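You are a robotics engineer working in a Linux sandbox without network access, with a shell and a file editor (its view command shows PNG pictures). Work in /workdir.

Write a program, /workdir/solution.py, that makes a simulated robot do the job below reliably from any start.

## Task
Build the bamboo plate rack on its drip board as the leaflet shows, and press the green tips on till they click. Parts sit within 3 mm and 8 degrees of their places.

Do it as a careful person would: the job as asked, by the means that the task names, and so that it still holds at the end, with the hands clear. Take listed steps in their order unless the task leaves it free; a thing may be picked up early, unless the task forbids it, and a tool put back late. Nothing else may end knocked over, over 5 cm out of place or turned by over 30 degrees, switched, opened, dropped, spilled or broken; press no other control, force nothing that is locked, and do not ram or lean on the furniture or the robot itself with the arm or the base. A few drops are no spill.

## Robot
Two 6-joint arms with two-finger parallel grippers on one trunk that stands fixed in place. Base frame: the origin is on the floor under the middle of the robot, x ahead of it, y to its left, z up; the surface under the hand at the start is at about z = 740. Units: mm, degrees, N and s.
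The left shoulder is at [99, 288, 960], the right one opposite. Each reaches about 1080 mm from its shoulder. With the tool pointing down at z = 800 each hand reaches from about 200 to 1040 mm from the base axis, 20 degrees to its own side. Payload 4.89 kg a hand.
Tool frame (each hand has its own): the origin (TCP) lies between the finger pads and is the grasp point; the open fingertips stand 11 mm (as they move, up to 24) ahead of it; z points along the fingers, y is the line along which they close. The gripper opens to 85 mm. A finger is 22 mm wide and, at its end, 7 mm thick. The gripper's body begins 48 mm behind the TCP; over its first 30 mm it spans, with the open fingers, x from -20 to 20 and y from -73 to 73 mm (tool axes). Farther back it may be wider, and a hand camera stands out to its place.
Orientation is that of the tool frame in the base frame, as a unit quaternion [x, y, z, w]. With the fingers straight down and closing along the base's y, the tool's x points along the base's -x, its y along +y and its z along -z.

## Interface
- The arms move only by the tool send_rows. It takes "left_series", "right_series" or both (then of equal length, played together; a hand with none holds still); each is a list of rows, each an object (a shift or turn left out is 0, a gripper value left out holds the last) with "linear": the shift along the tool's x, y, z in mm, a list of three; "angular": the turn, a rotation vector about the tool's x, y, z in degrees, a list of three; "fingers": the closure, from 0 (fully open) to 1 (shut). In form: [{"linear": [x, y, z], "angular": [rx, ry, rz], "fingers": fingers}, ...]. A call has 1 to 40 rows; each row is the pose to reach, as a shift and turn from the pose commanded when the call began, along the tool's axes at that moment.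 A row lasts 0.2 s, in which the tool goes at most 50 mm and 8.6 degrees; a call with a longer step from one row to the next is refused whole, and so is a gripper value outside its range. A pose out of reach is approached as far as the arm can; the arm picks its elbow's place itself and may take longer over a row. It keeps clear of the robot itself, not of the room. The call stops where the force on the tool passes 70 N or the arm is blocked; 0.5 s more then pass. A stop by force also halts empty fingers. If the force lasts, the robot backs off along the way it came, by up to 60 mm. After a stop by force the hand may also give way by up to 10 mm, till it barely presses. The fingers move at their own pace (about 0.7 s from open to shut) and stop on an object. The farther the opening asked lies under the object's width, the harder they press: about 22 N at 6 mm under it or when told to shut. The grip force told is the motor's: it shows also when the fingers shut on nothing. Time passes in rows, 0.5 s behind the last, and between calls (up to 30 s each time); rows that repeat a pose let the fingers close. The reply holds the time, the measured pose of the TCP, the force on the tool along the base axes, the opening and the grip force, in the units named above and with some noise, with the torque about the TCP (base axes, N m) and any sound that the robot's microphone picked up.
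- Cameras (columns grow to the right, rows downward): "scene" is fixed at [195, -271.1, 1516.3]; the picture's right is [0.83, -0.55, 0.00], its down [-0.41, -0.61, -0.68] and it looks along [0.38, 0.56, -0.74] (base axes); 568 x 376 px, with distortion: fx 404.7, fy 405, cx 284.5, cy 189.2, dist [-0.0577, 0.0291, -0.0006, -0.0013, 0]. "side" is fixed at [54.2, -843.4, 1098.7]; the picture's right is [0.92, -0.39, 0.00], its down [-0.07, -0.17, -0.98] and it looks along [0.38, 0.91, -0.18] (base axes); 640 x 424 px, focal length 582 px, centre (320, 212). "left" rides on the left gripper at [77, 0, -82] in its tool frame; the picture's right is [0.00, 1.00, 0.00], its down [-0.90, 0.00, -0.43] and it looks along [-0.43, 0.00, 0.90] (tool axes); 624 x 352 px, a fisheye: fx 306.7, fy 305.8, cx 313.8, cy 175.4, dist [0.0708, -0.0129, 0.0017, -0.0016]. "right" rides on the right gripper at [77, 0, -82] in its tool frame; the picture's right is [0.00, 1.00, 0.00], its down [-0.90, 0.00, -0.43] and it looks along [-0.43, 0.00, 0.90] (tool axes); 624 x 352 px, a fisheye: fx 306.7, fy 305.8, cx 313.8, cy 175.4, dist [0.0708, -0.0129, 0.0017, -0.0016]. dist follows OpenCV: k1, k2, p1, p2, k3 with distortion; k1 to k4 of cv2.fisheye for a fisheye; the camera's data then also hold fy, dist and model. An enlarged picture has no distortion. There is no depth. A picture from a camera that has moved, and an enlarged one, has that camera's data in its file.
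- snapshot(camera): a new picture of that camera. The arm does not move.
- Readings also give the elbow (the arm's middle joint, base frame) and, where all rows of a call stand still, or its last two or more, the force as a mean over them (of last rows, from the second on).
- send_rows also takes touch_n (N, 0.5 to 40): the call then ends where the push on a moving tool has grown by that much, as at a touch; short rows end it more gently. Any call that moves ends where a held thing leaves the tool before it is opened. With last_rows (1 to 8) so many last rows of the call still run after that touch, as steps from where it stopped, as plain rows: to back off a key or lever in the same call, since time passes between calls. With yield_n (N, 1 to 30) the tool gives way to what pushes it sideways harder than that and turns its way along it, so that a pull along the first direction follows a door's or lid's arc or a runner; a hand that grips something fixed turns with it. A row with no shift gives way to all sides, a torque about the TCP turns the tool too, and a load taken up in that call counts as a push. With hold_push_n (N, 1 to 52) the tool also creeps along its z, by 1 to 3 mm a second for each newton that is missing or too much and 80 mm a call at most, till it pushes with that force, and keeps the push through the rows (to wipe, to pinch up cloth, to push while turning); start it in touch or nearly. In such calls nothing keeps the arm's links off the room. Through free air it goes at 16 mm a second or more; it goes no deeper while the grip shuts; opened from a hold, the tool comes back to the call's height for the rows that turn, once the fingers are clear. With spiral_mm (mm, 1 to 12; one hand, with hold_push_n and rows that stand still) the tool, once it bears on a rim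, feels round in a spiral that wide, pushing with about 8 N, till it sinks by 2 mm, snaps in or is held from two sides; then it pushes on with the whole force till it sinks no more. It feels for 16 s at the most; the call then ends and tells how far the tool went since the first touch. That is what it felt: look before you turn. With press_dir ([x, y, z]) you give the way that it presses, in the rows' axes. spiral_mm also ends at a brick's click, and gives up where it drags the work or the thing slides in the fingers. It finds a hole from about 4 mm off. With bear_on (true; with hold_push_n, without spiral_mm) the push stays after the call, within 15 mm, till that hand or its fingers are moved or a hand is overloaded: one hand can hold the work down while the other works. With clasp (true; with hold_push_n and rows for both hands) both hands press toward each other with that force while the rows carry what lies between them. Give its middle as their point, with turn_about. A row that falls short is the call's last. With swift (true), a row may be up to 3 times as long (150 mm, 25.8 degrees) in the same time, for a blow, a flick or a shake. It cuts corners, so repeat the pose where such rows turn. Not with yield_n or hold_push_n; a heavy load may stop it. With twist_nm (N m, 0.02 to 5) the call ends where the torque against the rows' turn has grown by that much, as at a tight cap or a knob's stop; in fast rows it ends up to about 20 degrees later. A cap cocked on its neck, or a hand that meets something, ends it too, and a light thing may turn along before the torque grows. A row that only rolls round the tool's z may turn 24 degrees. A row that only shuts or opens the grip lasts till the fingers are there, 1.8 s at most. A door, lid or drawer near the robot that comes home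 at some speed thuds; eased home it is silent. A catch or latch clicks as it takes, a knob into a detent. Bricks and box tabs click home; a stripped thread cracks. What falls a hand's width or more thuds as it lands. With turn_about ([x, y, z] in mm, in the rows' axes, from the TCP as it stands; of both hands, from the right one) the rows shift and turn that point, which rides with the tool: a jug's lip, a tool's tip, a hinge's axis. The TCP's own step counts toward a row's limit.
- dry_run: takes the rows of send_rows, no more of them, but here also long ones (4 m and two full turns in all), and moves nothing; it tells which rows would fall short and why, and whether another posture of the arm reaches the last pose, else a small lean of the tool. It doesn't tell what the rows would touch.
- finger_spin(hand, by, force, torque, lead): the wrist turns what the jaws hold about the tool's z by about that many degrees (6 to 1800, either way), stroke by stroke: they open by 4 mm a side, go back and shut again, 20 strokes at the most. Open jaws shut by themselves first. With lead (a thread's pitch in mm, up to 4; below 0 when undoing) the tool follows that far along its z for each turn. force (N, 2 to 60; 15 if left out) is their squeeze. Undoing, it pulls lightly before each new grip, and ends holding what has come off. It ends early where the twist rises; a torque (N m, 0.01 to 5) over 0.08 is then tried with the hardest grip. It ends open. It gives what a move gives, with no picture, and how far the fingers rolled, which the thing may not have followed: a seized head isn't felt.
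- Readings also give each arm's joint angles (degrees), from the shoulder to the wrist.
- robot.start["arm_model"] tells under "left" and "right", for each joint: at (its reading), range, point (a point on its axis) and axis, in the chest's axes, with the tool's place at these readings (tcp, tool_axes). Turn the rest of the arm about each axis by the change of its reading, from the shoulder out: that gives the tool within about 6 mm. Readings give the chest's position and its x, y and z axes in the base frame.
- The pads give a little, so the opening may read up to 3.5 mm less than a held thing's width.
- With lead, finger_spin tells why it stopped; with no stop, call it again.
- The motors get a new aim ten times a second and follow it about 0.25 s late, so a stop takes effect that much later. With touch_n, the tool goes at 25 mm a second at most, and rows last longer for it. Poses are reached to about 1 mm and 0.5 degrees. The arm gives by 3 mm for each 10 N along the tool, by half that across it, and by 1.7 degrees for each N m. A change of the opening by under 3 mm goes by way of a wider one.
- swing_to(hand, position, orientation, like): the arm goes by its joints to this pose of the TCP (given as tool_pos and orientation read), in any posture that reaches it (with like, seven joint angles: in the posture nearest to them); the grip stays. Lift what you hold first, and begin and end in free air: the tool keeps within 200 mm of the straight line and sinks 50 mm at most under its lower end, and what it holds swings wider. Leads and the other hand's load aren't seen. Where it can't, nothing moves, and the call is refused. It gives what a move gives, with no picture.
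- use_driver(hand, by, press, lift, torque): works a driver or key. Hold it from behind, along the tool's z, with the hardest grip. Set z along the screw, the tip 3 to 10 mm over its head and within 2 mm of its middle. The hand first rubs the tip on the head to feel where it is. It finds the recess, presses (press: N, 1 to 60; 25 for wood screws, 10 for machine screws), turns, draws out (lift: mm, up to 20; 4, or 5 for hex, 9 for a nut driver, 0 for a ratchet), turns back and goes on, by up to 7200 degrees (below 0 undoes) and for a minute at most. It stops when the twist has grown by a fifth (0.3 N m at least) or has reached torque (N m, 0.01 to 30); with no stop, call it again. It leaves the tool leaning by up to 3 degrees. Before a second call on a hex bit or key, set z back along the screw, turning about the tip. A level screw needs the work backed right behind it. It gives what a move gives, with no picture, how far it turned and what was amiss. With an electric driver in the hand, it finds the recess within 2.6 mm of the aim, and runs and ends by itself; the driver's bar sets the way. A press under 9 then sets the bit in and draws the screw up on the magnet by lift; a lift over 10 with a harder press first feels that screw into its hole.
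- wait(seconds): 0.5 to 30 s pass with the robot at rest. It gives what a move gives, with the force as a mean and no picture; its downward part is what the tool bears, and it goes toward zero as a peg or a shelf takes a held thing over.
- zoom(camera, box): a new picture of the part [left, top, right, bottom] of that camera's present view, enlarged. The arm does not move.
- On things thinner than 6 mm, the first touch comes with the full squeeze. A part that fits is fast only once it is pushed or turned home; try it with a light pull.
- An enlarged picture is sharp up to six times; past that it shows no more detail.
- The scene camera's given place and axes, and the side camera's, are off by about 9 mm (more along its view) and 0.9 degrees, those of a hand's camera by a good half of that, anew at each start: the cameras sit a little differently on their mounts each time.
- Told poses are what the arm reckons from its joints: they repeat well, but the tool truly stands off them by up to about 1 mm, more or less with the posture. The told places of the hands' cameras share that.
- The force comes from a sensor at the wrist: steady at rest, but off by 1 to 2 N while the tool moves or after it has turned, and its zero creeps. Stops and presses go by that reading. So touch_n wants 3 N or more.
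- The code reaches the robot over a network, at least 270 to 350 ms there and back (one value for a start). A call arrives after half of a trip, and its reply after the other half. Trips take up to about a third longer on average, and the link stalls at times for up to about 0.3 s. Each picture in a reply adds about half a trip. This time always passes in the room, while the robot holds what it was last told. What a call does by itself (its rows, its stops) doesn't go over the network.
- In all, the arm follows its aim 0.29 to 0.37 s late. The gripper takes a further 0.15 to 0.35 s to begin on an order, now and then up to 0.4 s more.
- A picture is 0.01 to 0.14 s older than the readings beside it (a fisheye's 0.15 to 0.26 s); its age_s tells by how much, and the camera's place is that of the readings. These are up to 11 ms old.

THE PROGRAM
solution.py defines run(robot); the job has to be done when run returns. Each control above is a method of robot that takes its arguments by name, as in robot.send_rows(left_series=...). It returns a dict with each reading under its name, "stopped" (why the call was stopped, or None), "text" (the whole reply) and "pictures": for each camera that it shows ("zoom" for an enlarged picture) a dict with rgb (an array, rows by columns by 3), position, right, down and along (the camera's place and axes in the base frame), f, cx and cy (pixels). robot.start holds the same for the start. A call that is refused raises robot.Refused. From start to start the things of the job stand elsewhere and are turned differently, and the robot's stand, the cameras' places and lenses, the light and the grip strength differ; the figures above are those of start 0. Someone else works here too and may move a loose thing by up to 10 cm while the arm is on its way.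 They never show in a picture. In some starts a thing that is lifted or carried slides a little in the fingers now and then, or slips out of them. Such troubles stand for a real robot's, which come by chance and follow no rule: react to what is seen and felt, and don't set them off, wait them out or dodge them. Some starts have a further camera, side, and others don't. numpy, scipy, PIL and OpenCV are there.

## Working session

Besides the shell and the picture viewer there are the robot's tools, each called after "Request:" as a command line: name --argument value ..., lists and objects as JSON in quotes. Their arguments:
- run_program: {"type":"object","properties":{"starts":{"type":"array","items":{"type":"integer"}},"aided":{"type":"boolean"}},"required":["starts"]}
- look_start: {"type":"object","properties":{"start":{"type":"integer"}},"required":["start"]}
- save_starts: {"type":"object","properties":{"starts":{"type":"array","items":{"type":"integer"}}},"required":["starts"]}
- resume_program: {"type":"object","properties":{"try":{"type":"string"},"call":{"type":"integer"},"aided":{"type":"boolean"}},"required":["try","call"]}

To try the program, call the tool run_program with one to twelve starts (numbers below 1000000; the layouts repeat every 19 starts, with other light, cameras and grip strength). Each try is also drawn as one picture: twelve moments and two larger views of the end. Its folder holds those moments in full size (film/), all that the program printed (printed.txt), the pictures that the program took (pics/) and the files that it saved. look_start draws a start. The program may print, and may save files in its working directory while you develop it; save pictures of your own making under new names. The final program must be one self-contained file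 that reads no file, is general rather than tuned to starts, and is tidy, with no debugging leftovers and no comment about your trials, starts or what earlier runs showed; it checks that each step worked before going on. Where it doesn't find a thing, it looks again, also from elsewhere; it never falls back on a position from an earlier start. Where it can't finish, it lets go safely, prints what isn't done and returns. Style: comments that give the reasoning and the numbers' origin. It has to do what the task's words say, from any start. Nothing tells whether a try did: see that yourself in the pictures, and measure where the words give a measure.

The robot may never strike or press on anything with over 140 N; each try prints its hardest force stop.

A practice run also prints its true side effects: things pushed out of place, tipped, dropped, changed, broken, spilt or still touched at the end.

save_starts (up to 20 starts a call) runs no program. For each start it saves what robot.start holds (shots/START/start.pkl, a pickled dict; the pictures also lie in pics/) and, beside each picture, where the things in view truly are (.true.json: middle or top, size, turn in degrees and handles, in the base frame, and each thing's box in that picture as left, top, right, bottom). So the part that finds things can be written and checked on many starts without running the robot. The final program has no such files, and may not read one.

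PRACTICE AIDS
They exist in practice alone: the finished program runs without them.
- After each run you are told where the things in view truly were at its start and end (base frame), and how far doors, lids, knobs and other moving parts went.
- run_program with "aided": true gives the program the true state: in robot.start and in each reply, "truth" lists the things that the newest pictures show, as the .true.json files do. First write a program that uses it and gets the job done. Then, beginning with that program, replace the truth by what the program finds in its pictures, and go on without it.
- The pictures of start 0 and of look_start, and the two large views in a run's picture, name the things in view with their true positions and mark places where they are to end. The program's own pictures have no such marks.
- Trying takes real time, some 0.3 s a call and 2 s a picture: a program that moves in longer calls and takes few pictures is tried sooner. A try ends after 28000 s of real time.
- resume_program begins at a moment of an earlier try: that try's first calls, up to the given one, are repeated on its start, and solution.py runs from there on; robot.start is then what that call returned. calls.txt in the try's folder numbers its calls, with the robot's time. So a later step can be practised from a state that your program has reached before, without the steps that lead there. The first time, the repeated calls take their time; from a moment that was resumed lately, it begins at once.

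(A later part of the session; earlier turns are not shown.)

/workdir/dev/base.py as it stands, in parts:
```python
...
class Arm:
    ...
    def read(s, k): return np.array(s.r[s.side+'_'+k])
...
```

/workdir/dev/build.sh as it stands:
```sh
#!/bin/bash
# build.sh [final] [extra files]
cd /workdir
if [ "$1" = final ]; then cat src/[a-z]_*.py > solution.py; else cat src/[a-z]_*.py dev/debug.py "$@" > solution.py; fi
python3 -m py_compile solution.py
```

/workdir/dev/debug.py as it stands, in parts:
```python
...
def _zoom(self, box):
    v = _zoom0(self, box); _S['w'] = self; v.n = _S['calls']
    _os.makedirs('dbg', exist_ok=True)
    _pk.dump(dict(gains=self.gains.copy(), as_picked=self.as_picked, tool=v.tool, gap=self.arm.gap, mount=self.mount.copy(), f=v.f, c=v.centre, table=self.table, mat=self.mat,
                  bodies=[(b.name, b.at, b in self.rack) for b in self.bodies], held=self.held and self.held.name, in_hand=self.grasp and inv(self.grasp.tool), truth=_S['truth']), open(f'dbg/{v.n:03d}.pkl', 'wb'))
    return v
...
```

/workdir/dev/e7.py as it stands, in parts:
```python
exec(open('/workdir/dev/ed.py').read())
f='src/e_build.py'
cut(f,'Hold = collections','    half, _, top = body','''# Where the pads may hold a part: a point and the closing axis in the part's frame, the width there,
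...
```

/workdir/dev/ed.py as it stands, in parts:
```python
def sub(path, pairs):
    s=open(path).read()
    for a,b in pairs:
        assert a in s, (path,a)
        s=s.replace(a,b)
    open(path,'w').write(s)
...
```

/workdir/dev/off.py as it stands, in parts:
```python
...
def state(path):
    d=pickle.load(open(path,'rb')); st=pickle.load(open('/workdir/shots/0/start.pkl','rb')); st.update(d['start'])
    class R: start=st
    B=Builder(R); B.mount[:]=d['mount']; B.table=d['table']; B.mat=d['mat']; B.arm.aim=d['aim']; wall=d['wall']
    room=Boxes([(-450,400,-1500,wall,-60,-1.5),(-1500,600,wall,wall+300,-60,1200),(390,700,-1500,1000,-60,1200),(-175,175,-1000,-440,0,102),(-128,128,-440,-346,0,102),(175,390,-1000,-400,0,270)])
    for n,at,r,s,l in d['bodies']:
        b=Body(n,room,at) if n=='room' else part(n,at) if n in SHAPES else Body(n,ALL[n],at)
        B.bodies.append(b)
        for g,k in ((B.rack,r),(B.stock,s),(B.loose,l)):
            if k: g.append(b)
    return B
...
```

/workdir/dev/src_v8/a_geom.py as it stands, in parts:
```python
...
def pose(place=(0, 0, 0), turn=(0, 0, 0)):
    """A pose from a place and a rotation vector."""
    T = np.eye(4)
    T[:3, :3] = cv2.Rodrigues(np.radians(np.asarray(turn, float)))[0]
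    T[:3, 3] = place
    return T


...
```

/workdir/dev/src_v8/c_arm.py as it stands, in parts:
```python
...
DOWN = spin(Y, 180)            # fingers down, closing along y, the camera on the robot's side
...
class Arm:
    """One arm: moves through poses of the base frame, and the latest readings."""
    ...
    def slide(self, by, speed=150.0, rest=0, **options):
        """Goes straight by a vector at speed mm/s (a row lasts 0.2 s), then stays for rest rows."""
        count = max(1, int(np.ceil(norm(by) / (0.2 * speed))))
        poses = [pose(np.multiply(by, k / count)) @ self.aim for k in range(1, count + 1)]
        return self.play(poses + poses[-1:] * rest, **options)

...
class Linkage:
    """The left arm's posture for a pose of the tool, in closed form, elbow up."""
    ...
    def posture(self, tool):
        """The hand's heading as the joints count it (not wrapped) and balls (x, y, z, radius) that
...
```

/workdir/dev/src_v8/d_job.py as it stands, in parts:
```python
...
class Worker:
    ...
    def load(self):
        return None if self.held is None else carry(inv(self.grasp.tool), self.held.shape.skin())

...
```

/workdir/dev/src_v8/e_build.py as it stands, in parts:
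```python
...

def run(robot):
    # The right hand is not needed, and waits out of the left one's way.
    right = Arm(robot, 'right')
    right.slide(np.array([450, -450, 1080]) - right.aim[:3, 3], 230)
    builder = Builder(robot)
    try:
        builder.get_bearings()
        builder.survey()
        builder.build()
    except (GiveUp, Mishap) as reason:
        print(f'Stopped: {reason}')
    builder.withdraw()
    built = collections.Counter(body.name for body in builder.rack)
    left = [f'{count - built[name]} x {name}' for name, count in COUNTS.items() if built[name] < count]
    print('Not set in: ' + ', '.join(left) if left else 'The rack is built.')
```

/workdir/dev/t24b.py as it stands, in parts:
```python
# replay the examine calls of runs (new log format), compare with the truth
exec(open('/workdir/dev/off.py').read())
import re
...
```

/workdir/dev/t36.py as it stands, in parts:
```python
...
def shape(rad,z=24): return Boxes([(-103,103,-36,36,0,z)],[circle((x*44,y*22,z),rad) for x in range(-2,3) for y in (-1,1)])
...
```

View /tmp/ends.png

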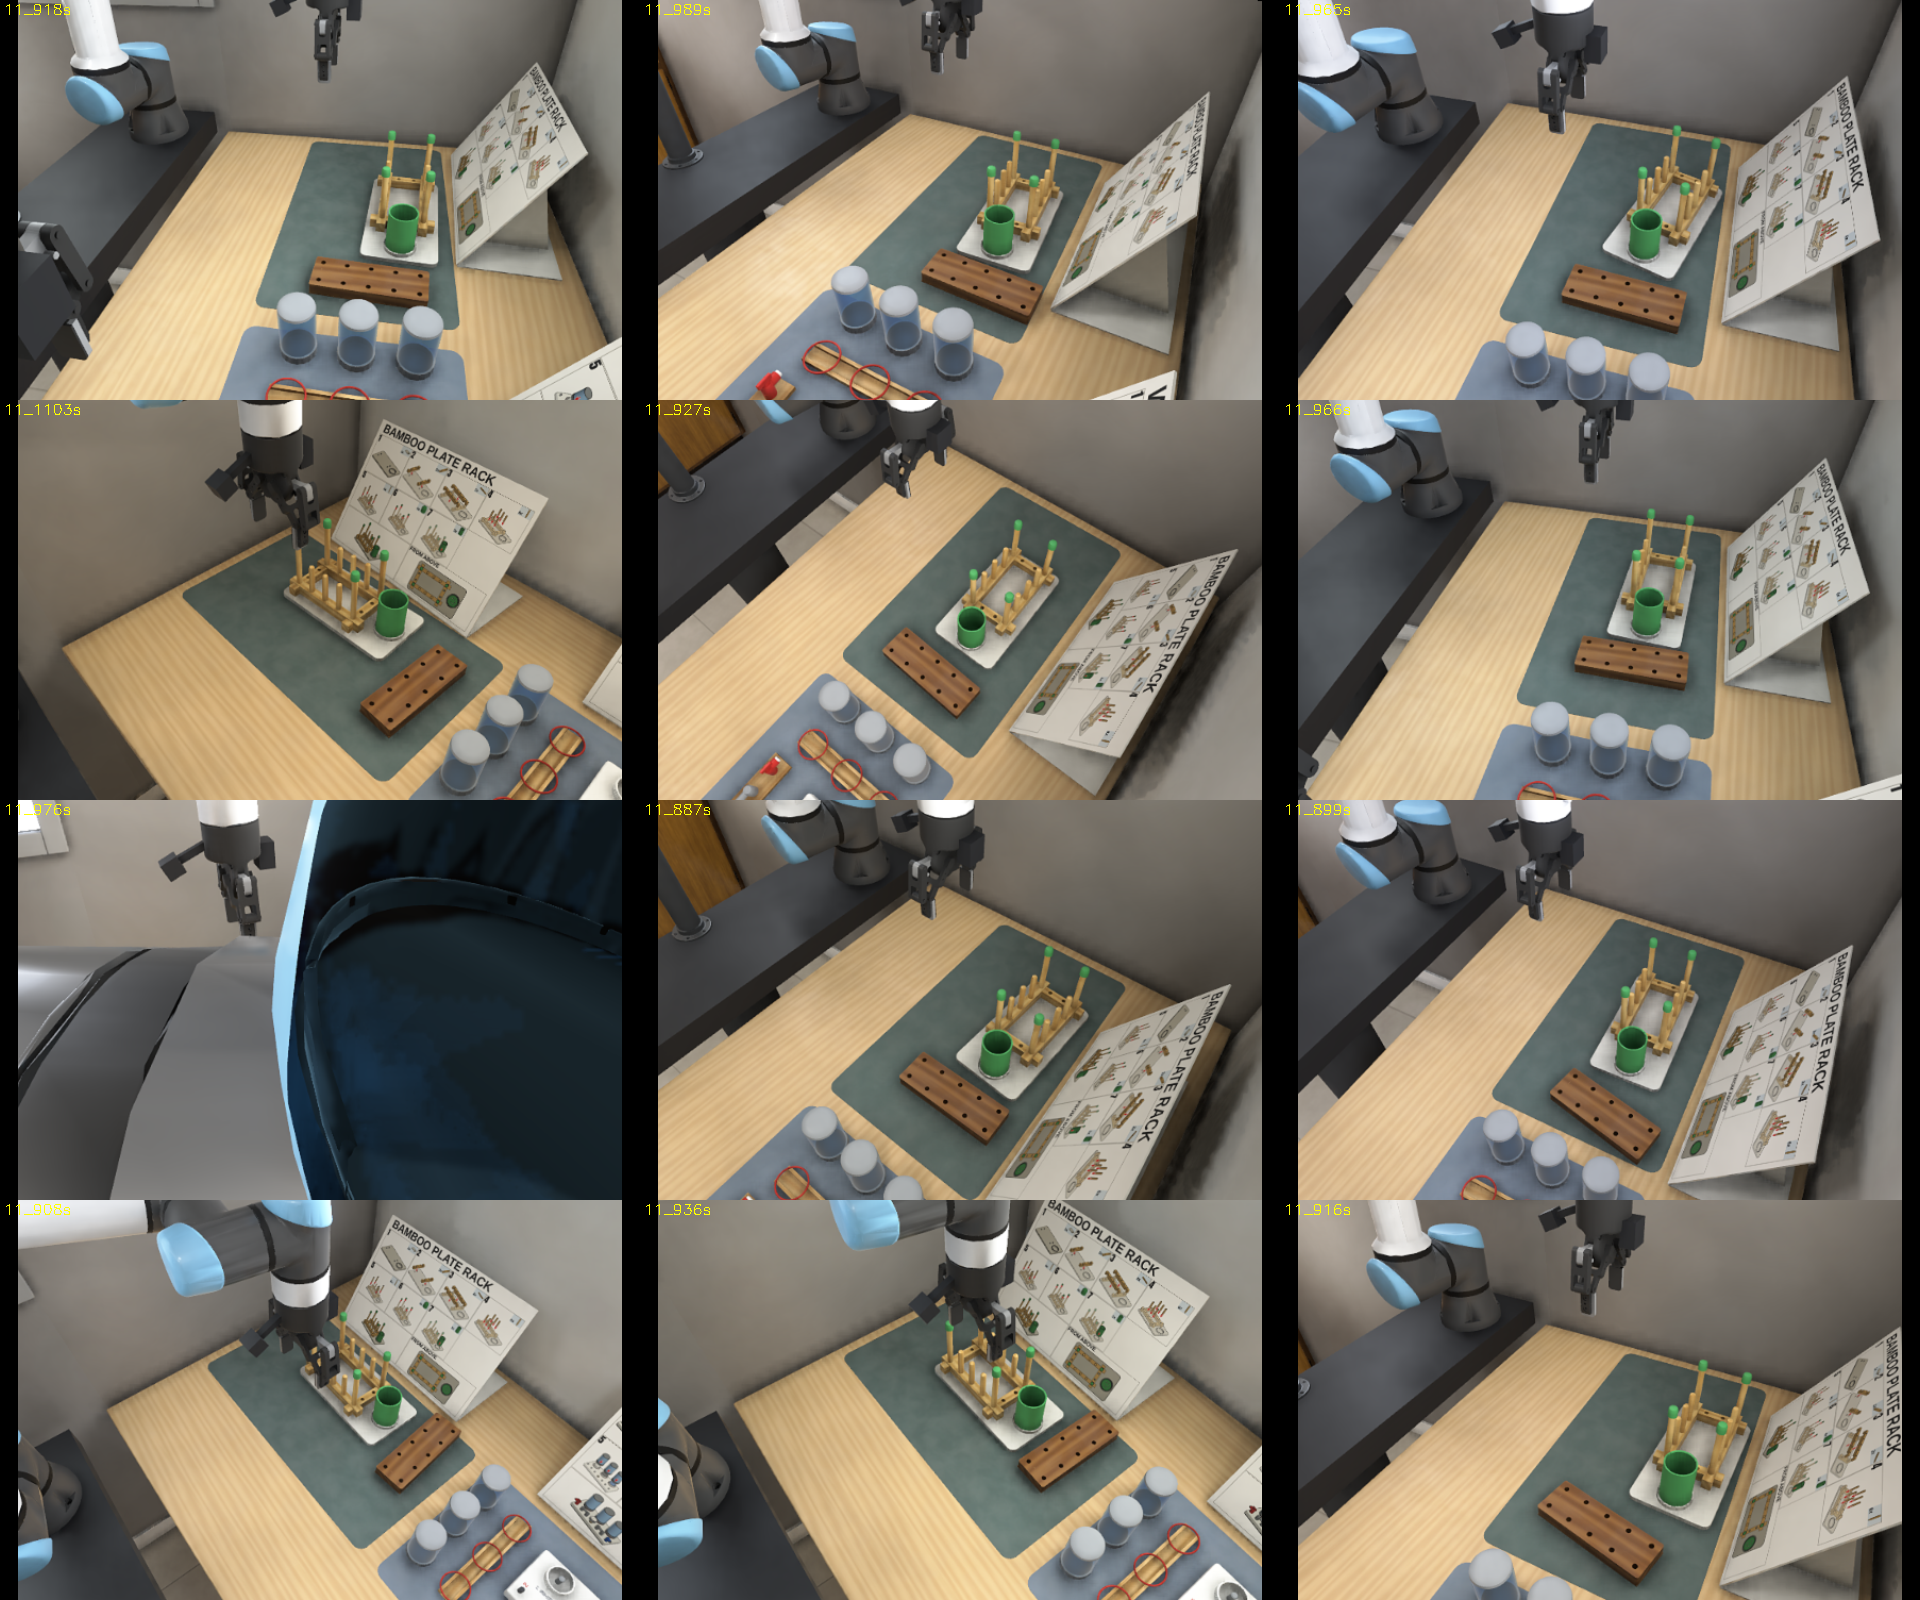

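```bash
cd /workdir && cat > dev/big.py <<'E'
# big.py RUN... : the two large end views
import sys,cv2,numpy as np
ims=[]
for r in sys.argv[1:]:
    im=cv2.imread(f'/workdir/runs/{r}/film.png'); h,w=im.shape[:2]; print(im.shape)
    c=im[h-int(w/2*376/568):]; c=cv2.resize(c,(1200,int(1200*c.shape[0]/w)),interpolation=cv2.INTER_AREA); cv2.putText(c,r,(4,40),0,.7,(0,255,255),2); ims.append(c)
cv2.imwrite('/tmp/big.png',np.vstack(ims))
E
python3 dev/big.py 025_start3006 025_start3009 025_start3010 025_start3003
```

```text
(1000, 1280, 3)
(1000, 1280, 3)
(1000, 1280, 3)
(1000, 1280, 3)
```

View /tmp/big.png

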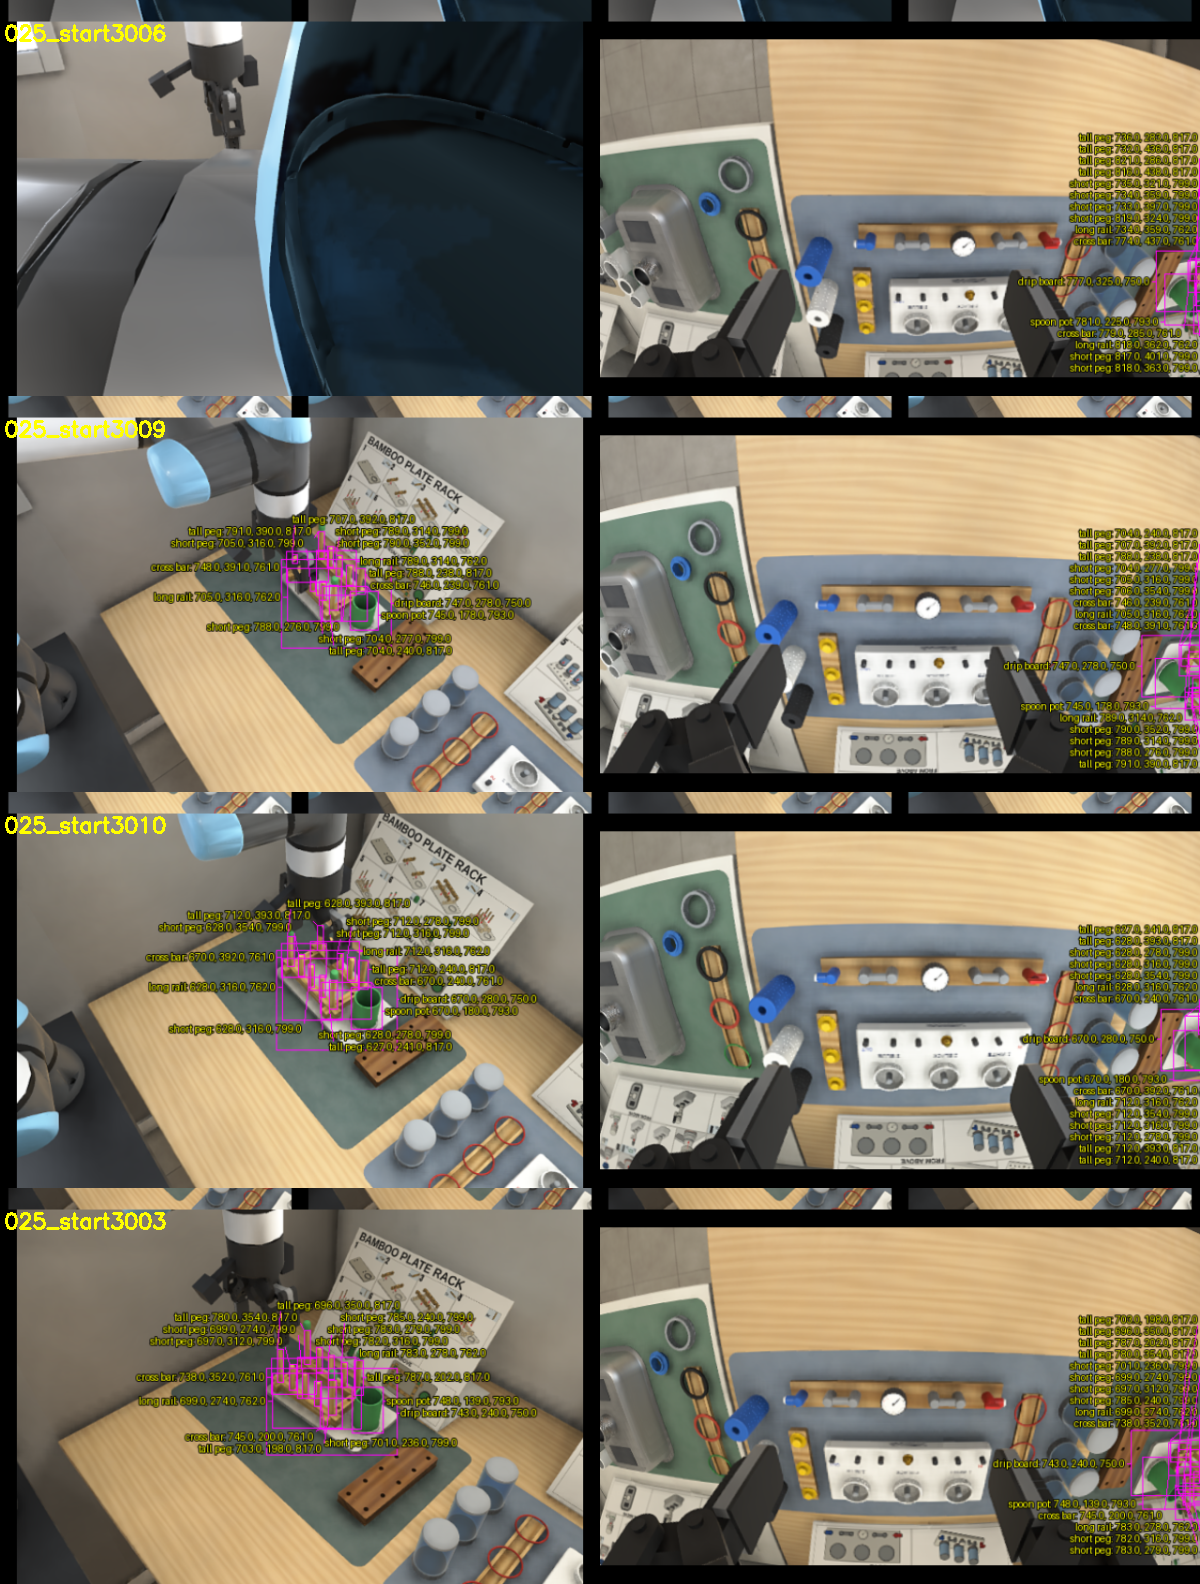

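```bash
cd /workdir && python3 - <<'E'
import pickle,numpy as np
np.set_printoptions(precision=0,suppress=True)
for k in range(19):
    s=pickle.load(open(f'shots/{k}/start.pkl','rb')); p=s['pictures']
    print(k,'scene',np.array(p['scene']['position']),'side',np.array(p['side']['position']) if 'side' in p else None,'R',np.array(s['right_tool_pos']),'elbow',np.array(s['right_elbow']),'L',np.array(s['left_tool_pos']),s['chest position'][2])
E
sed -n 1,228p src/c_arm.py
```

```text
0 scene [ 195. -271. 1516.] side [  54. -843. 1099.] R [ 550. -110. 1027.] elbow [ 140. -385. 1376.] L [ 602.  442. 1019.] 959.9
1 scene [ 672. -284. 1591.] side [ 289. -555. 1059.] R [ 546. -127.  993.] elbow [ 140. -388. 1376.] L [ 433.  356. 1024.] 960.0
2 scene [ 877. -226. 1613.] side [ 297. -554. 1154.] R [642. -79. 995.] elbow [ 231. -354. 1343.] L [ 542.  308. 1058.] 959.9
3 scene [ 810. -439. 1407.] side [ 114. -855. 1254.] R [559. -42. 979.] elbow [ 188. -353. 1360.] L [383. 409. 986.] 959.8
4 scene [ 812. -292. 1633.] side [  17. -752. 1285.] R [560. -31. 997.] elbow [ 188. -350. 1359.] L [530. 440. 999.] 960.1
5 scene [ 868. -716. 1596.] side [ 171. -461. 1252.] R [ 616. -125. 1043.] elbow [ 184. -378. 1364.] L [484. 283. 991.] 959.9
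6 scene [ 871. -414. 1483.] side [ 123. -460. 1237.] R [ 552.  -95. 1016.] elbow [ 151. -379. 1373.] L [ 443.  343. 1016.] 960.0
7 scene [ 886. -288. 1513.] side [   22. -1163.  1477.] R [ 545. -130. 1081.] elbow [ 116. -395. 1381.] L [ 560.  356. 1033.] 959.9
8 scene [ 262. -213. 1552.] side [ 351. -552. 1065.] R [642. -75. 978.] elbow [ 238. -351. 1340.] L [464. 451. 982.] 960.0
9 scene [ 305. -298. 1504.] side [ -14. -751. 1222.] R [642. -81. 988.] elbow [ 232. -354. 1343.] L [ 399.  393. 1001.] 960.0
10 scene [ 581. -522. 1321.] side [  61. -814. 1176.] R [ 555.  -79. 1080.] elbow [ 148. -378. 1374.] L [648. 376. 992.] 960.0
11 scene [ 813. -335. 1480.] side [ 155. -512. 1208.] R [ 558.  -53. 1039.] elbow [ 168. -364. 1367.] L [ 572.  396. 1041.] 959.9
12 scene [  68. -145. 1496.] side [ 190. -820. 1109.] R [ 561.   13. 1008.] elbow [ 204. -331. 1350.] L [474. 440. 980.] 959.8
13 scene [ 287. -208. 1586.] side [ 224. -884. 1204.] R [ 541. -146. 1076.] elbow [ 107. -400. 1382.] L [ 514.  366. 1045.] 960.0
14 scene [ 157. -107. 1623.] side [ 110. -484. 1128.] R [ 559.  -37. 1082.] elbow [ 170. -361. 1366.] L [ 447.  407. 1071.] 960.1
15 scene [ 293. -251. 1540.] side [ -508. -1373.  1696.] R [639. -46. 992.] elbow [ 241. -341. 1336.] L [ 448.  403. 1059.] 959.9
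16 scene [ 905. -399. 1421.] side [ 145. -465. 1036.] R [ 542. -145. 1027.] elbow [ 118. -397. 1380.] L [446. 339. 995.] 960.1
17 scene [ 828. -379. 1532.] side [  92. -520. 1110.] R [ 546. -128. 1079.] elbow [ 118. -395. 1380.] L [ 448.  339. 1016.] 960.0
18 scene [ 859. -767. 1684.] side [  251. -1015.  1162.] R [ 619. -197. 1055.] elbow [ 160. -397. 1373.] L [ 525.  329. 1074.] 960.0


# ---------------------------------------------------------------- the arm

DOWN = spin(Y, 180)            # fingers down, closing along y, the camera on the robot's side
OPEN = 85.0
AT_EASE = (540, 200)           # ahead of the left shoulder, at half the arm's reach


class Mishap(Exception):
    """A step did not work; the hand is made safe and the step is tried again."""


def must(stop):
    if stop:
        raise Mishap(stop)


class Arm:
    """One arm: moves through poses of the base frame, and the latest readings."""

    def __init__(self, robot, side):
        self.robot, self.side, self.reply = robot, side, robot.start
        self.aim = self.measured       # rows count from the commanded pose, so that is tracked

    def reading(self, name):
        return np.array(self.reply[f'{self.side}_{name}'], float)

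    @property
    def measured(self):
        turn = Rotation.from_quat(self.reading('orientation')).as_rotvec(degrees=True)
        return pose(self.reading('tool_pos'), turn)

    @property
    def gap(self):
        return float(self.reading('finger_gap'))

    @property
    def heard_snap(self):
        return any(word in self.reply['text'] for word in ('snap', 'click'))

    def play(self, poses, gap=None, gap_from=0, **options):
        """Sends poses as rows, in as many calls as it takes, and sets the fingers from row gap_from
        on; gives the reason of a stop, if any."""
        done = 0
        while done < len(poses):
            rows = []
            for target in poses[done:done + 40]:
                step = inv(self.aim) @ target
                if rows and norm(turn_of(step)) > 165:     # a rotation vector flips at half a turn
                    break
                rows.append({'linear': step[:3, 3].tolist(), 'angular': turn_of(step).tolist()})
                if gap is not None and done + len(rows) > gap_from:
                    rows[-1]['fingers'] = float(np.clip(1 - gap / OPEN, 0, 1))
            try:
                self.reply = self.robot.send_rows(**{f'{self.side}_series': rows}, **options)
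            except self.robot.Refused as refusal:
                return f'a move was refused ({refusal})'
            done += len(rows)
            fell_short = self.reply['stopped'] or 'out of reach' in self.reply['text']
            self.aim = self.measured if fell_short else poses[done - 1]
            if self.reply['stopped']:
                return self.reply['stopped']
        return None

    def slide(self, by, speed=150.0, rest=0, **options):
        """Goes straight by a vector at speed mm/s (a row lasts 0.2 s), then stays for rest rows."""
        count = max(1, int(np.ceil(norm(by) / (0.2 * speed))))
        poses = [pose(np.multiply(by, k / count)) @ self.aim for k in range(1, count + 1)]
        return self.play(poses + poses[-1:] * rest, **options)

    def grip(self, gap):
        self.play([self.aim], gap)

    def wait(self):
        self.reply = self.robot.wait(seconds=0.5)

    def settle(self, goal, point, slack, twist_slack):
        """Brings a point of the tool frame to within slack mm of where the pose goal has it.

        The joints stick on moves of under a millimetre, so each try takes a short run-up.
        """
        pivot, asked = pose(carry(goal, point)), goal
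        for _ in range(5):
            must(self.play([pivot @ pose((1.5 * k, 1.5 * k, k), 0.7 * k * Z) @ inv(pivot) @ asked
                            for k in (2, 2, 1, 0, 0)]))
            miss = carry(goal, point) - carry(self.measured, point)
            twist = turn_of(goal @ inv(self.measured))[2]
            if norm(miss[:2]) < slack and abs(twist) < twist_slack:
                break
            asked = pivot @ pose(0.7 * miss, 0.8 * twist * Z) @ inv(pivot) @ asked


class Linkage:
    """The left arm's posture for a pose of the tool, in closed form, elbow up."""

    def __init__(self, start):
        model = start['arm_model']['left']
        points = np.array(model['point']) + start['chest position']
        axes = np.array(model['axis'])
        self.base, sideways = points[0], axes[1]
        self.upper = norm(np.cross(points[3] - points[1], sideways))
        self.fore = norm(np.cross(points[4] - points[3], sideways))
        self.offset = (self.base - points[5]) @ sideways
        self.link = (points[6] - points[5]) @ axes[5]
        wrist = points[5] + self.link * axes[5]
        self.length = norm(np.add(model['tcp'], start['chest position']) - wrist)
        self.roll_limit = model['range'][6][1] - 6

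    def posture(self, tool):
        """The hand's heading as the joints count it (not wrapped) and balls (x, y, z, radius) that
        cover the arm; None where the arm would be at a limit or near a singular posture."""
        along = tool[:3, 2]
        wrist = tool[:3, 3] - self.length * along
        out = wrist - self.base
        if norm(out[:2]) < 2 * self.offset:
            return None
        bearing = heading(out) + np.degrees(np.arcsin(self.offset / norm(out[:2])))
        forward, sideways = spin(Z, bearing)[:3, :2].T
        link = unit(np.cross(along, sideways))
        corner = wrist - self.link * link
        far, high = (corner - self.base) @ forward, (corner - self.base)[2]
        bend = np.arccos(np.clip((far ** 2 + high ** 2 - self.upper ** 2 - self.fore ** 2)
                                 / (2 * self.upper * self.fore), -1, 1))
        roll = heading((-link @ tool[:3, 0], -link @ tool[:3, 1]))
        # The stand that carries the arms ends 11 cm ahead of the shoulder and 16 cm under it.
        off_stand = np.hypot(max((corner - self.base)[0] - 110, 0), max(high + 160, 0))
        if not (22 < np.degrees(bend) < 155 and abs(roll) < self.roll_limit and off_stand > 80
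                and abs(along @ sideways) < 0.87 and link @ forward > 0 and link[2] > -0.8):
            return None
        lean = np.arctan2(far, high) - np.arctan2(self.fore * np.sin(bend),
                                                  self.upper + self.fore * np.cos(bend))
        elbow = self.base + self.upper * (np.sin(lean) * forward + np.cos(lean) * Z)
        # The forearm runs 13 cm to the left of the hand, and the motor at its end stands out more.
        motor = corner + self.offset * sideways
        balls = [(wrist, 52), (wrist + 45 * along, 45), (corner, 55), (motor + 12 * sideways, 48),
                 ((motor + corner) / 2, 48), ((motor + elbow) / 2, 48), (elbow, 72)]
        return bearing + roll, np.array([(*middle, radius) for middle, radius in balls])


def attitude(yaw, lean=(0, 0, 0)):
    """The hand pointing down, turned to yaw, then tipped by a level rotation vector."""
    return pose(turn=lean) @ spin(Z, yaw) @ DOWN


def yaw_and_lean(tool):
    lean = unit(np.cross(-Z, tool[:3, 2])) * angle_between(-Z, tool[:3, 2])
    return heading((pose(turn=-lean) @ tool @ DOWN)[:3, 0]), lean


class Planner:
    """Keeps the hand, the arm and a held part off the bodies of the room."""

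    def __init__(self, start):
        self.linkage = Linkage(start)
        self.bodies = []

    def clearance(self, tool, gap, load=None, floor=-2.0):
        """Room to spare at a pose, beyond what the hand keeps, 2.5 mm for the load (points in the
        tool frame) and 12 mm for the arm; under floor it is not worked out exactly. A posture too
        near the arm's limits counts as 3 mm too close."""
        posture = self.linkage.posture(tool)
        spare, balls = (20.0, posture[1]) if posture else (-3.0, np.zeros((0, 4)))
        hand = hand_skin(round(gap))
        if load is not None:
            hand = np.vstack([hand, np.c_[load, np.full(len(load), 2.5)]])
        points = carry(tool, hand[:, :3])
        low, high = points.min(0), points.max(0)
        for body in self.bodies:
            if spare < floor:
                break
            middle, size = body.middle, norm(np.subtract(*body.shape.bounds)) / 2
            if (norm(balls[:, :3] - middle, axis=1) < size + 110).any():
                spare = min(spare, (body.distance(balls[:, :3], 110.0) - balls[:, 3] - 12).min())
            if norm(middle - np.clip(middle, low, high)) < size + 26:
                spare = min(spare, (body.distance(points, 26.0) - hand[:, 3]).min())
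        return spare

    def line(self, start, goal, speed):
        """Rows from start to goal. The hand turns the way its last joint allows, which may be the
        long way round, by 8 degrees a row at most, and the first and last rows are short."""
        ends = []
        for tool in (start, goal):
            yaw, lean = yaw_and_lean(tool)
            posture = self.linkage.posture(tool)
            counted = posture[0] if posture else heading(tool[:3, 3] - self.linkage.base) + 12
            ends.append(np.r_[tool[:3, 3], counted + wrap(yaw - counted), lean])
        change = ends[1] - ends[0]
        count = int(np.ceil(max(norm(change[:3]) / (0.2 * speed),
                                (abs(change[3]) + norm(change[4:])) / 8)))
        parts = np.r_[(np.arange(count) + 0.5) / max(count, 1), 1]
        return [pose(v[:3]) @ attitude(v[3], v[4:]) for v in ends[0] + parts[:, None] * change]

    def raised(self, tool, level):
        """A pose lifted to a level. At long reach the arm has to draw back as it rises."""
        for back in range(0, 200, 20):
            over = shift(-back, 0, max(level - tool[2, 3], 0)) @ tool
            if level <= tool[2, 3] or self.linkage.posture(shift(10) @ over):
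                break
        return over

    def route(self, start, goal, gap, load=None):
        """The lowest way of the form up, across, down that is clear; None if there is none."""
        ends = [self.clearance(tool, gap, load, -np.inf) for tool in (start, goal)]
        low = min(start[2, 3], goal[2, 3])

        def clear(a, b, wanted):
            return all(self.clearance(tool, gap, load, wanted(tool)) >= wanted(tool)
                       for tool in self.line(a, b, 100))

        def ample(tool):
            # The arm lags and cuts corners, so more room is asked on the way than at its ends.
            return min(12, max(min(ends), 0) + 6, *(end - 1 + norm((tool - at)[:3, 3]) / 8
                                                    for end, at in zip(ends, (start, goal))))

        for detour, level in itertools.product((False, True), low + np.arange(0, 330, 25)):
            stops = [self.raised(tool, level) for tool in (start, goal)]
            if detour:      # the hand does its turning where the arm is at ease
                stops[1:1] = [pose((*AT_EASE, level), turn_of(tool)) for tool in stops]
            # Above all the parts only the wall and the leaflet are left, which no height gets round.
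            wanted = ample if level <= low + 200 else lambda _: min(*ends, 0) - 1
            if (all(clear(a, b, wanted) for a, b in zip(stops, stops[1:]))
                    and clear(start, stops[0], lambda _: min(ends[0], 0) - 1)
                    and clear(stops[-1], goal, lambda _: min(ends[1], 0) - 1)):
                stops = [start, *stops, goal]
                return [row for a, b in zip(stops, stops[1:]) if not np.allclose(a, b)
                        for row in self.line(a, b, 230 if load is None else 160)]
        return None
```

```bash
cd /workdir && cat > dev/last.py <<'E'
# last.py N size RUN... : the program's last pictures
import sys,cv2,glob,os,numpy as np
n,size=int(sys.argv[1]),int(sys.argv[2]); rows=[]
for r in sys.argv[3:]:
    fs=sorted(glob.glob(f'/workdir/runs/{r}/pics/*_zoom.png'),key=lambda f:int(os.path.basename(f).split('_')[0]))[-n:]
    ims=[cv2.resize(cv2.imread(f),(size,size),interpolation=cv2.INTER_AREA) for f in fs]
    for f,im in zip(fs,ims): cv2.putText(im,r[-4:]+'/'+os.path.basename(f)[:3],(2,12),0,.4,(0,255,255),1)
    rows+=[np.hstack(ims[:n//2]),np.hstack(ims[n//2:])]
cv2.imwrite('/tmp/last.png',np.vstack(rows))
E
python3 dev/last.py 20 140 025_start3006 025_start3009 025_start3010 025_start3003
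```

```text
(no output)
```

View /tmp/last.png

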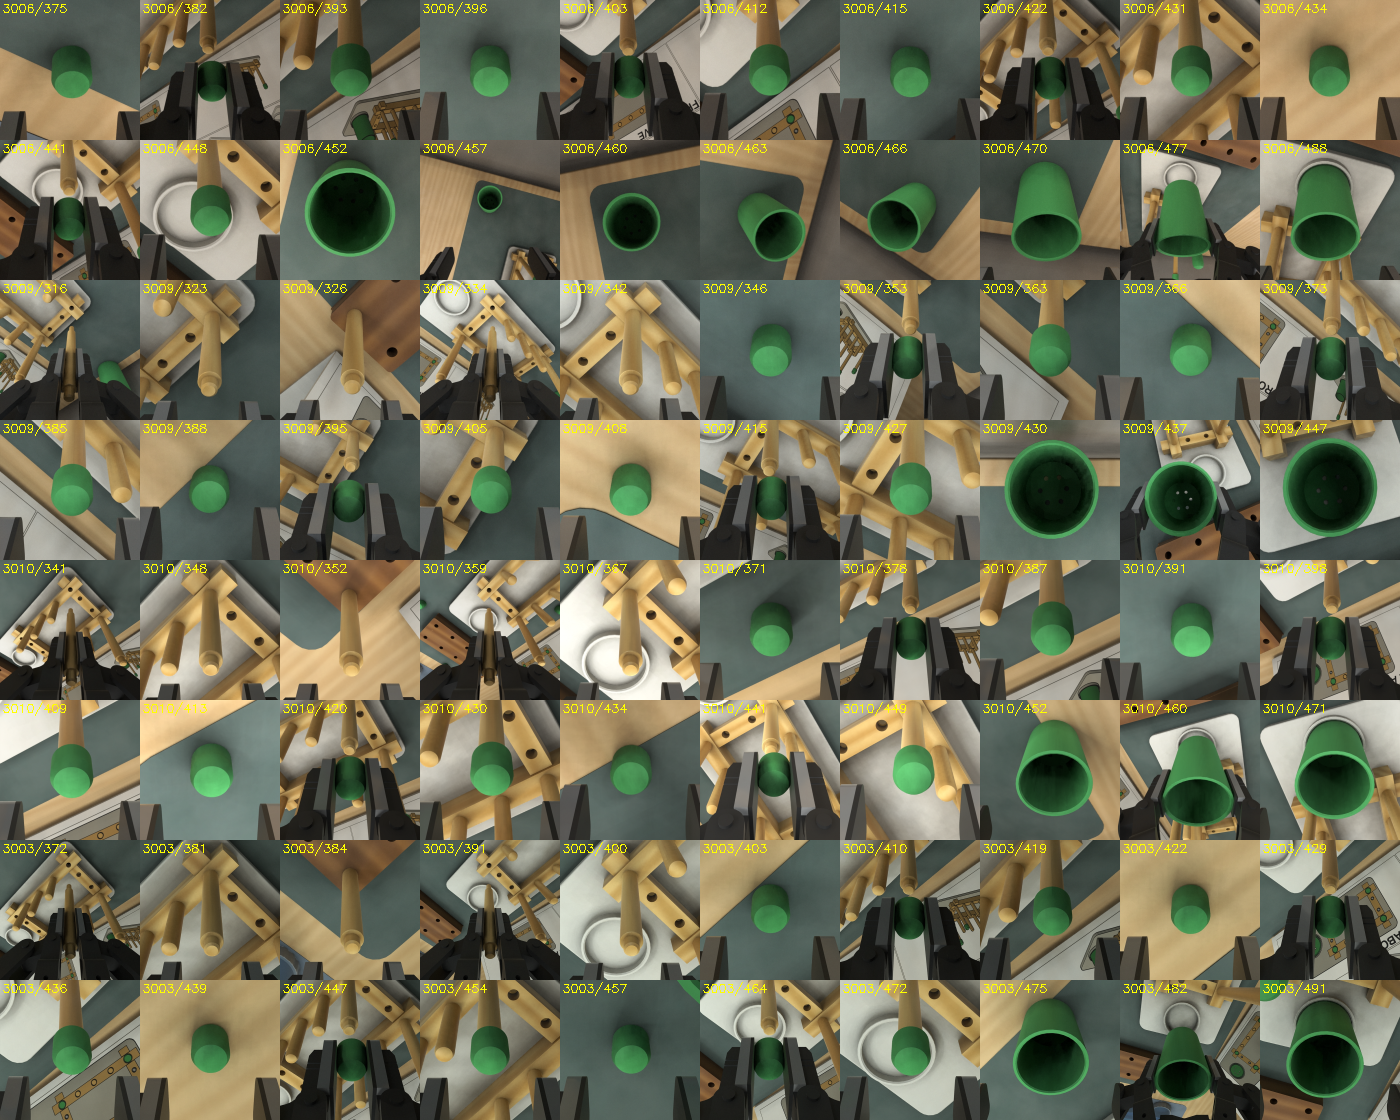

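```bash
cd /workdir; ls runs/025_start3006/pics | head -8; python3 - <<'E'
import json,glob,pickle,numpy as np
exec(open('/workdir/dev/off.py').read())
np.set_printoptions(precision=0,suppress=True)
C=[]
for f in sorted(glob.glob('runs/*/pics/000_scene.json')+glob.glob('shots/*/pics/*scene.json')):
    p=json.load(open(f))['position']; g=f.replace('scene','side'); C.append((f.split('/')[1],np.array(p),np.array(json.load(open(g))['position']) if os.path.exists(g) else None))
print(len(C),[c for c in C if '3006' in c[0]])
st=pickle.load(open('shots/0/start.pkl','rb')); L=Linkage(st)
def room(place,cams):
    b=np.vstack([np.vstack([L.posture(pose(p*(1,-1,1))@DOWN)[1],[*(p*(1,-1,1)+60*Z),90]]) for p in np.linspace([570,-90,1020],place,6)])
    return min((norm(b[:,:3]-c*(1,-1,1),axis=1)-b[:,3]).min() for c in cams)
P=[(450,-450,1080),(450,-400,980),(600,-400,980),(370,-380,1000)]
for k in (1,2):
    R=np.array([[room(p,[c[k]]) for p in P] for c in C if c[k] is not None]); print(k,len(R),(R<20).sum(0),(R.max(1)<20).sum(),np.sort(R,axis=0)[:3])
print(L.posture(pose(np.array(st['right_tool_pos'])*(1,-1,1))@DOWN)[1],st['right_elbow'])
E
grep -n "scene\|'side'" src/*.py | head; sed -n '/def sweep/,/def /p' src/d_job.py
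```

```text
000_left.json
000_left.png
000_right.json
000_right.png
000_scene.json
000_scene.png
000_side.json
000_side.png
146 [('025_start3006', array([ 404., -475., 1381.]), array([ -324., -1007.,  1322.]))]
1 146 [5 0 1 0] 0 [[ -8.  60. -14.  42.]
 [ -0.  68.  30.  75.]
 [ -0.  73.  55.  84.]]
2 146 [3 8 2 4] 1 [[-16. -26.   3.  -4.]
 [ 18.  -9.  17.  -2.]
 [ 20.   7.  55.  18.]]
[[ 550.  110. 1269.   52.]
 [ 550.  110. 1224.   45.]
 [ 455.  143. 1269.   55.]
 [ 502.  281. 1269.   48.]
 [ 477.  206. 1269.   48.]
 [ 320.  331. 1322.   48.]
 [ 142.  392. 1376.   72.]] [140.1, -385.1, 1376.0]
    def sweep(self, turn=0):
        """Views from above that together cover the work area, beside the leaflet too."""
        for x, y, yaw in ((-20, 0, 0), (-230, 170, 0), (-230, -170, 0), (-40, -290, -30),
                          (150, -290, -30), (130, 0, 0), (0, 230, 40), (230, 270, 30)):
            like = self.mat @ attitude(yaw + turn)
            point = carry(self.mat, (x, y, 30))
            try:
                self.go(self.vantage(point[None], 240, like, self.bodies[2:]), OPEN)
            except Mishap:
                continue
            yield self.look(point, 210)

    def calibrate(self, first, target):
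```

```bash
cd /workdir && export OMP_NUM_THREADS=1 && python3 - <<'E'
exec(open('dev/ed.py').read())
sub('src/e_build.py',[
('''def run(robot):
    # The right hand is not needed, and waits out of the left one's way.
    right = Arm(robot, 'right')
    right.slide(np.array([450, -450, 1080]) - right.aim[:3, 3], 230)
''','''def park_right_hand(robot):
    """The right hand is not needed; it waits out of the left one's way and off the fixed cameras."""
    arm, linkage, mirror = Arm(robot, 'right'), Linkage(robot.start), np.array([1, -1, 1])
    cameras = [picture['position'] * mirror for name, picture in robot.start['pictures'].items()
               if name in ('scene', 'side')]

    def room(place):       # the right arm is the left one's mirror image
        _, balls = linkage.posture(pose(place * mirror) @ DOWN)
        return min(60, *((norm(balls[:, :3] - camera, axis=1) - balls[:, 3]).min() for camera in cameras))

    place = max((450, -450, 1080), (450, -450, 980), (580, -450, 1000), key=room)
    arm.slide(place - arm.aim[:3, 3], 230)


def run(robot):
    park_right_hand(robot)
''')])
E
python3 - <<'E'
exec(open('/workdir/dev/off.py').read())
class R:
    Refused=KeyError
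    def send_rows(s,**k): s.n=k['right_series'][-1]['linear']; return dict(s.start,stopped=None,text='')
c=collections.Counter()
for f in glob.glob('shots/*/start.pkl'):
    r=R(); r.start=pickle.load(open(f,'rb')); park_right_hand(r); c[tuple(np.round(np.array(r.start['right_tool_pos'])+np.array(r.n)*(-1,1,-1),-1))]+=1
print(c)
E
cat dev/drop.py; cat dev/f.sh; dev/build.sh; python3 dev/lint.py | grep -v "unused local"
```

```text
Counter({(np.float64(450.0), np.float64(-450.0), np.float64(1080.0)): 36, (np.float64(580.0), np.float64(-450.0), np.float64(1000.0)): 2, (np.float64(450.0), np.float64(-450.0), np.float64(980.0)): 1})

# dev: drops parts at random moments, and skips seats that cannot be filled
_D = dict(rng=None, due=None, done=False)
_P = {'cross bar': .1, 'long rail': .1, 'short peg': .15, 'tall peg': .25, 'tip': .25, 'spoon pot': .7}
def _pk0(s, body, grasp):
    if _D['rng'] is None: _D['rng'] = np.random.default_rng(int(s.table * 1e4))
    _D['due'] = None
    if not _D['done'] and _D['rng'].random() < _P[body.name]: _D['due'] = int(_D['rng'].integers(8, 32))
    _D['done'] = True
_wrap(Builder, 'pick', before=_pk0)
_play0 = Arm.play
def _play(self, poses, gap=None, gap_from=0, **o):
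    w = _S['w']
    if w and w.held and _D['due'] is not None and self is w.arm and gap is None and not o:
        if _D['due'] <= len(poses):
            k, _D['due'] = _D['due'], None
            if w.held.name in HOLES and _D['rng'].random() < .75:
                _play0(self, poses[:k]); at = self.aim @ inv(w.grasp.tool); c = at @ shift(z=10)
                for up, a in itertools.product((0, 30, 60), (58, -58, 50, -50)):
                    g = shift(z=up) @ c @ spin(X, a) @ inv(c) @ self.aim
                    if angle_between(g[:3, 2], -Z) < 62 and w.planner.clearance(g, self.gap + 12, w.load()) > 3:
                        with contextlib.suppress(Mishap): w.go(g); break
                _play0(self, [self.aim], min(self.gap + 25, 85))
            else: _play0(self, poses[:k], min(self.gap + 10, 85), max(k - 3, 0))
            _log('DROP', w.held.name, self.aim[:3, 3], 'call', _S['calls'])
            _play0(self, [self.aim], 0)
            return 'dropped ' + w.held.name
        _D['due'] -= len(poses)
    return _play0(self, poses, gap, gap_from, **o)
Arm.play = _play
def _adv(s, seat):
    if _D['rng'] is None: _D['rng'] = np.random.default_rng(int(s.table * 1e4))
    r = _D['rng']
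    if 'move' not in _D: _D['move'] = int(r.integers(6, 34))
    if len(s.rack) > _D.get('n', 0):
        _D['n'], _D['done'] = len(s.rack), False
_wrap(Builder, 'advance', before=_adv)
def _mv(s, seat, group):
    r = _D['rng']
    if len(s.rack) == _D['move']:
        _D['move'] = -1; c = pose(s.rack[0].middle); d = carry(spin(Z, r.uniform(90, 270)), r.uniform(25, 70) * X); a = r.normal() * 5
        move_bodies(s.rack, pose(d) @ c @ spin(Z, a) @ inv(c)); _log('MOVED belief', d, a)
_wrap(Builder, 'line_up', before=_mv)
_build0 = Builder.build
def _build(self):
    while True:
        try: return _build0(self)
        except GiveUp as e:
            seat = next(itertools.filterfalse(self.is_filled, self.seats()))
            if seat.name in HOLES or self.held: raise
            print('SKIPPED', e)
            for b in [b for b in self.loose if b.name == seat.name and b not in self.stock][:1]: self.loose.remove(b)
            self.bodies += self.lost; self.lost = []
            self.rack.append(seat.filled()); self.rack += [t.filled() for t in tip_seats(self.rack[-1:])]
Builder.build = _build
#!/bin/bash
for r in "$@"; do echo "# $r"; dev/lg.sh $r | grep -v -e '^  . plan.*t0.0).*to seat' -e hunt -e '^== ' -e 'dev stop' -e 'Not set in' -e 'again: dropped' -e 'TRUTH new' | tail -n +5 | sed 's/Trying again: /!/; s/array//g; s/np.float64//; s/cross //g; s/long //g; s/^  . //; s/examine [a-z ]*\[[^]]*\]/ex/' | cut -c1-125 | awk '!s[$0]++'; done
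unused globals {'run'}
unused attrs []
undefined self attrs {'locate'}
2122 lines; >100: 57 >110: 0
```

```bash
cd /workdir && dev/build.sh dev/drop.py
```

```text
(no output)
```

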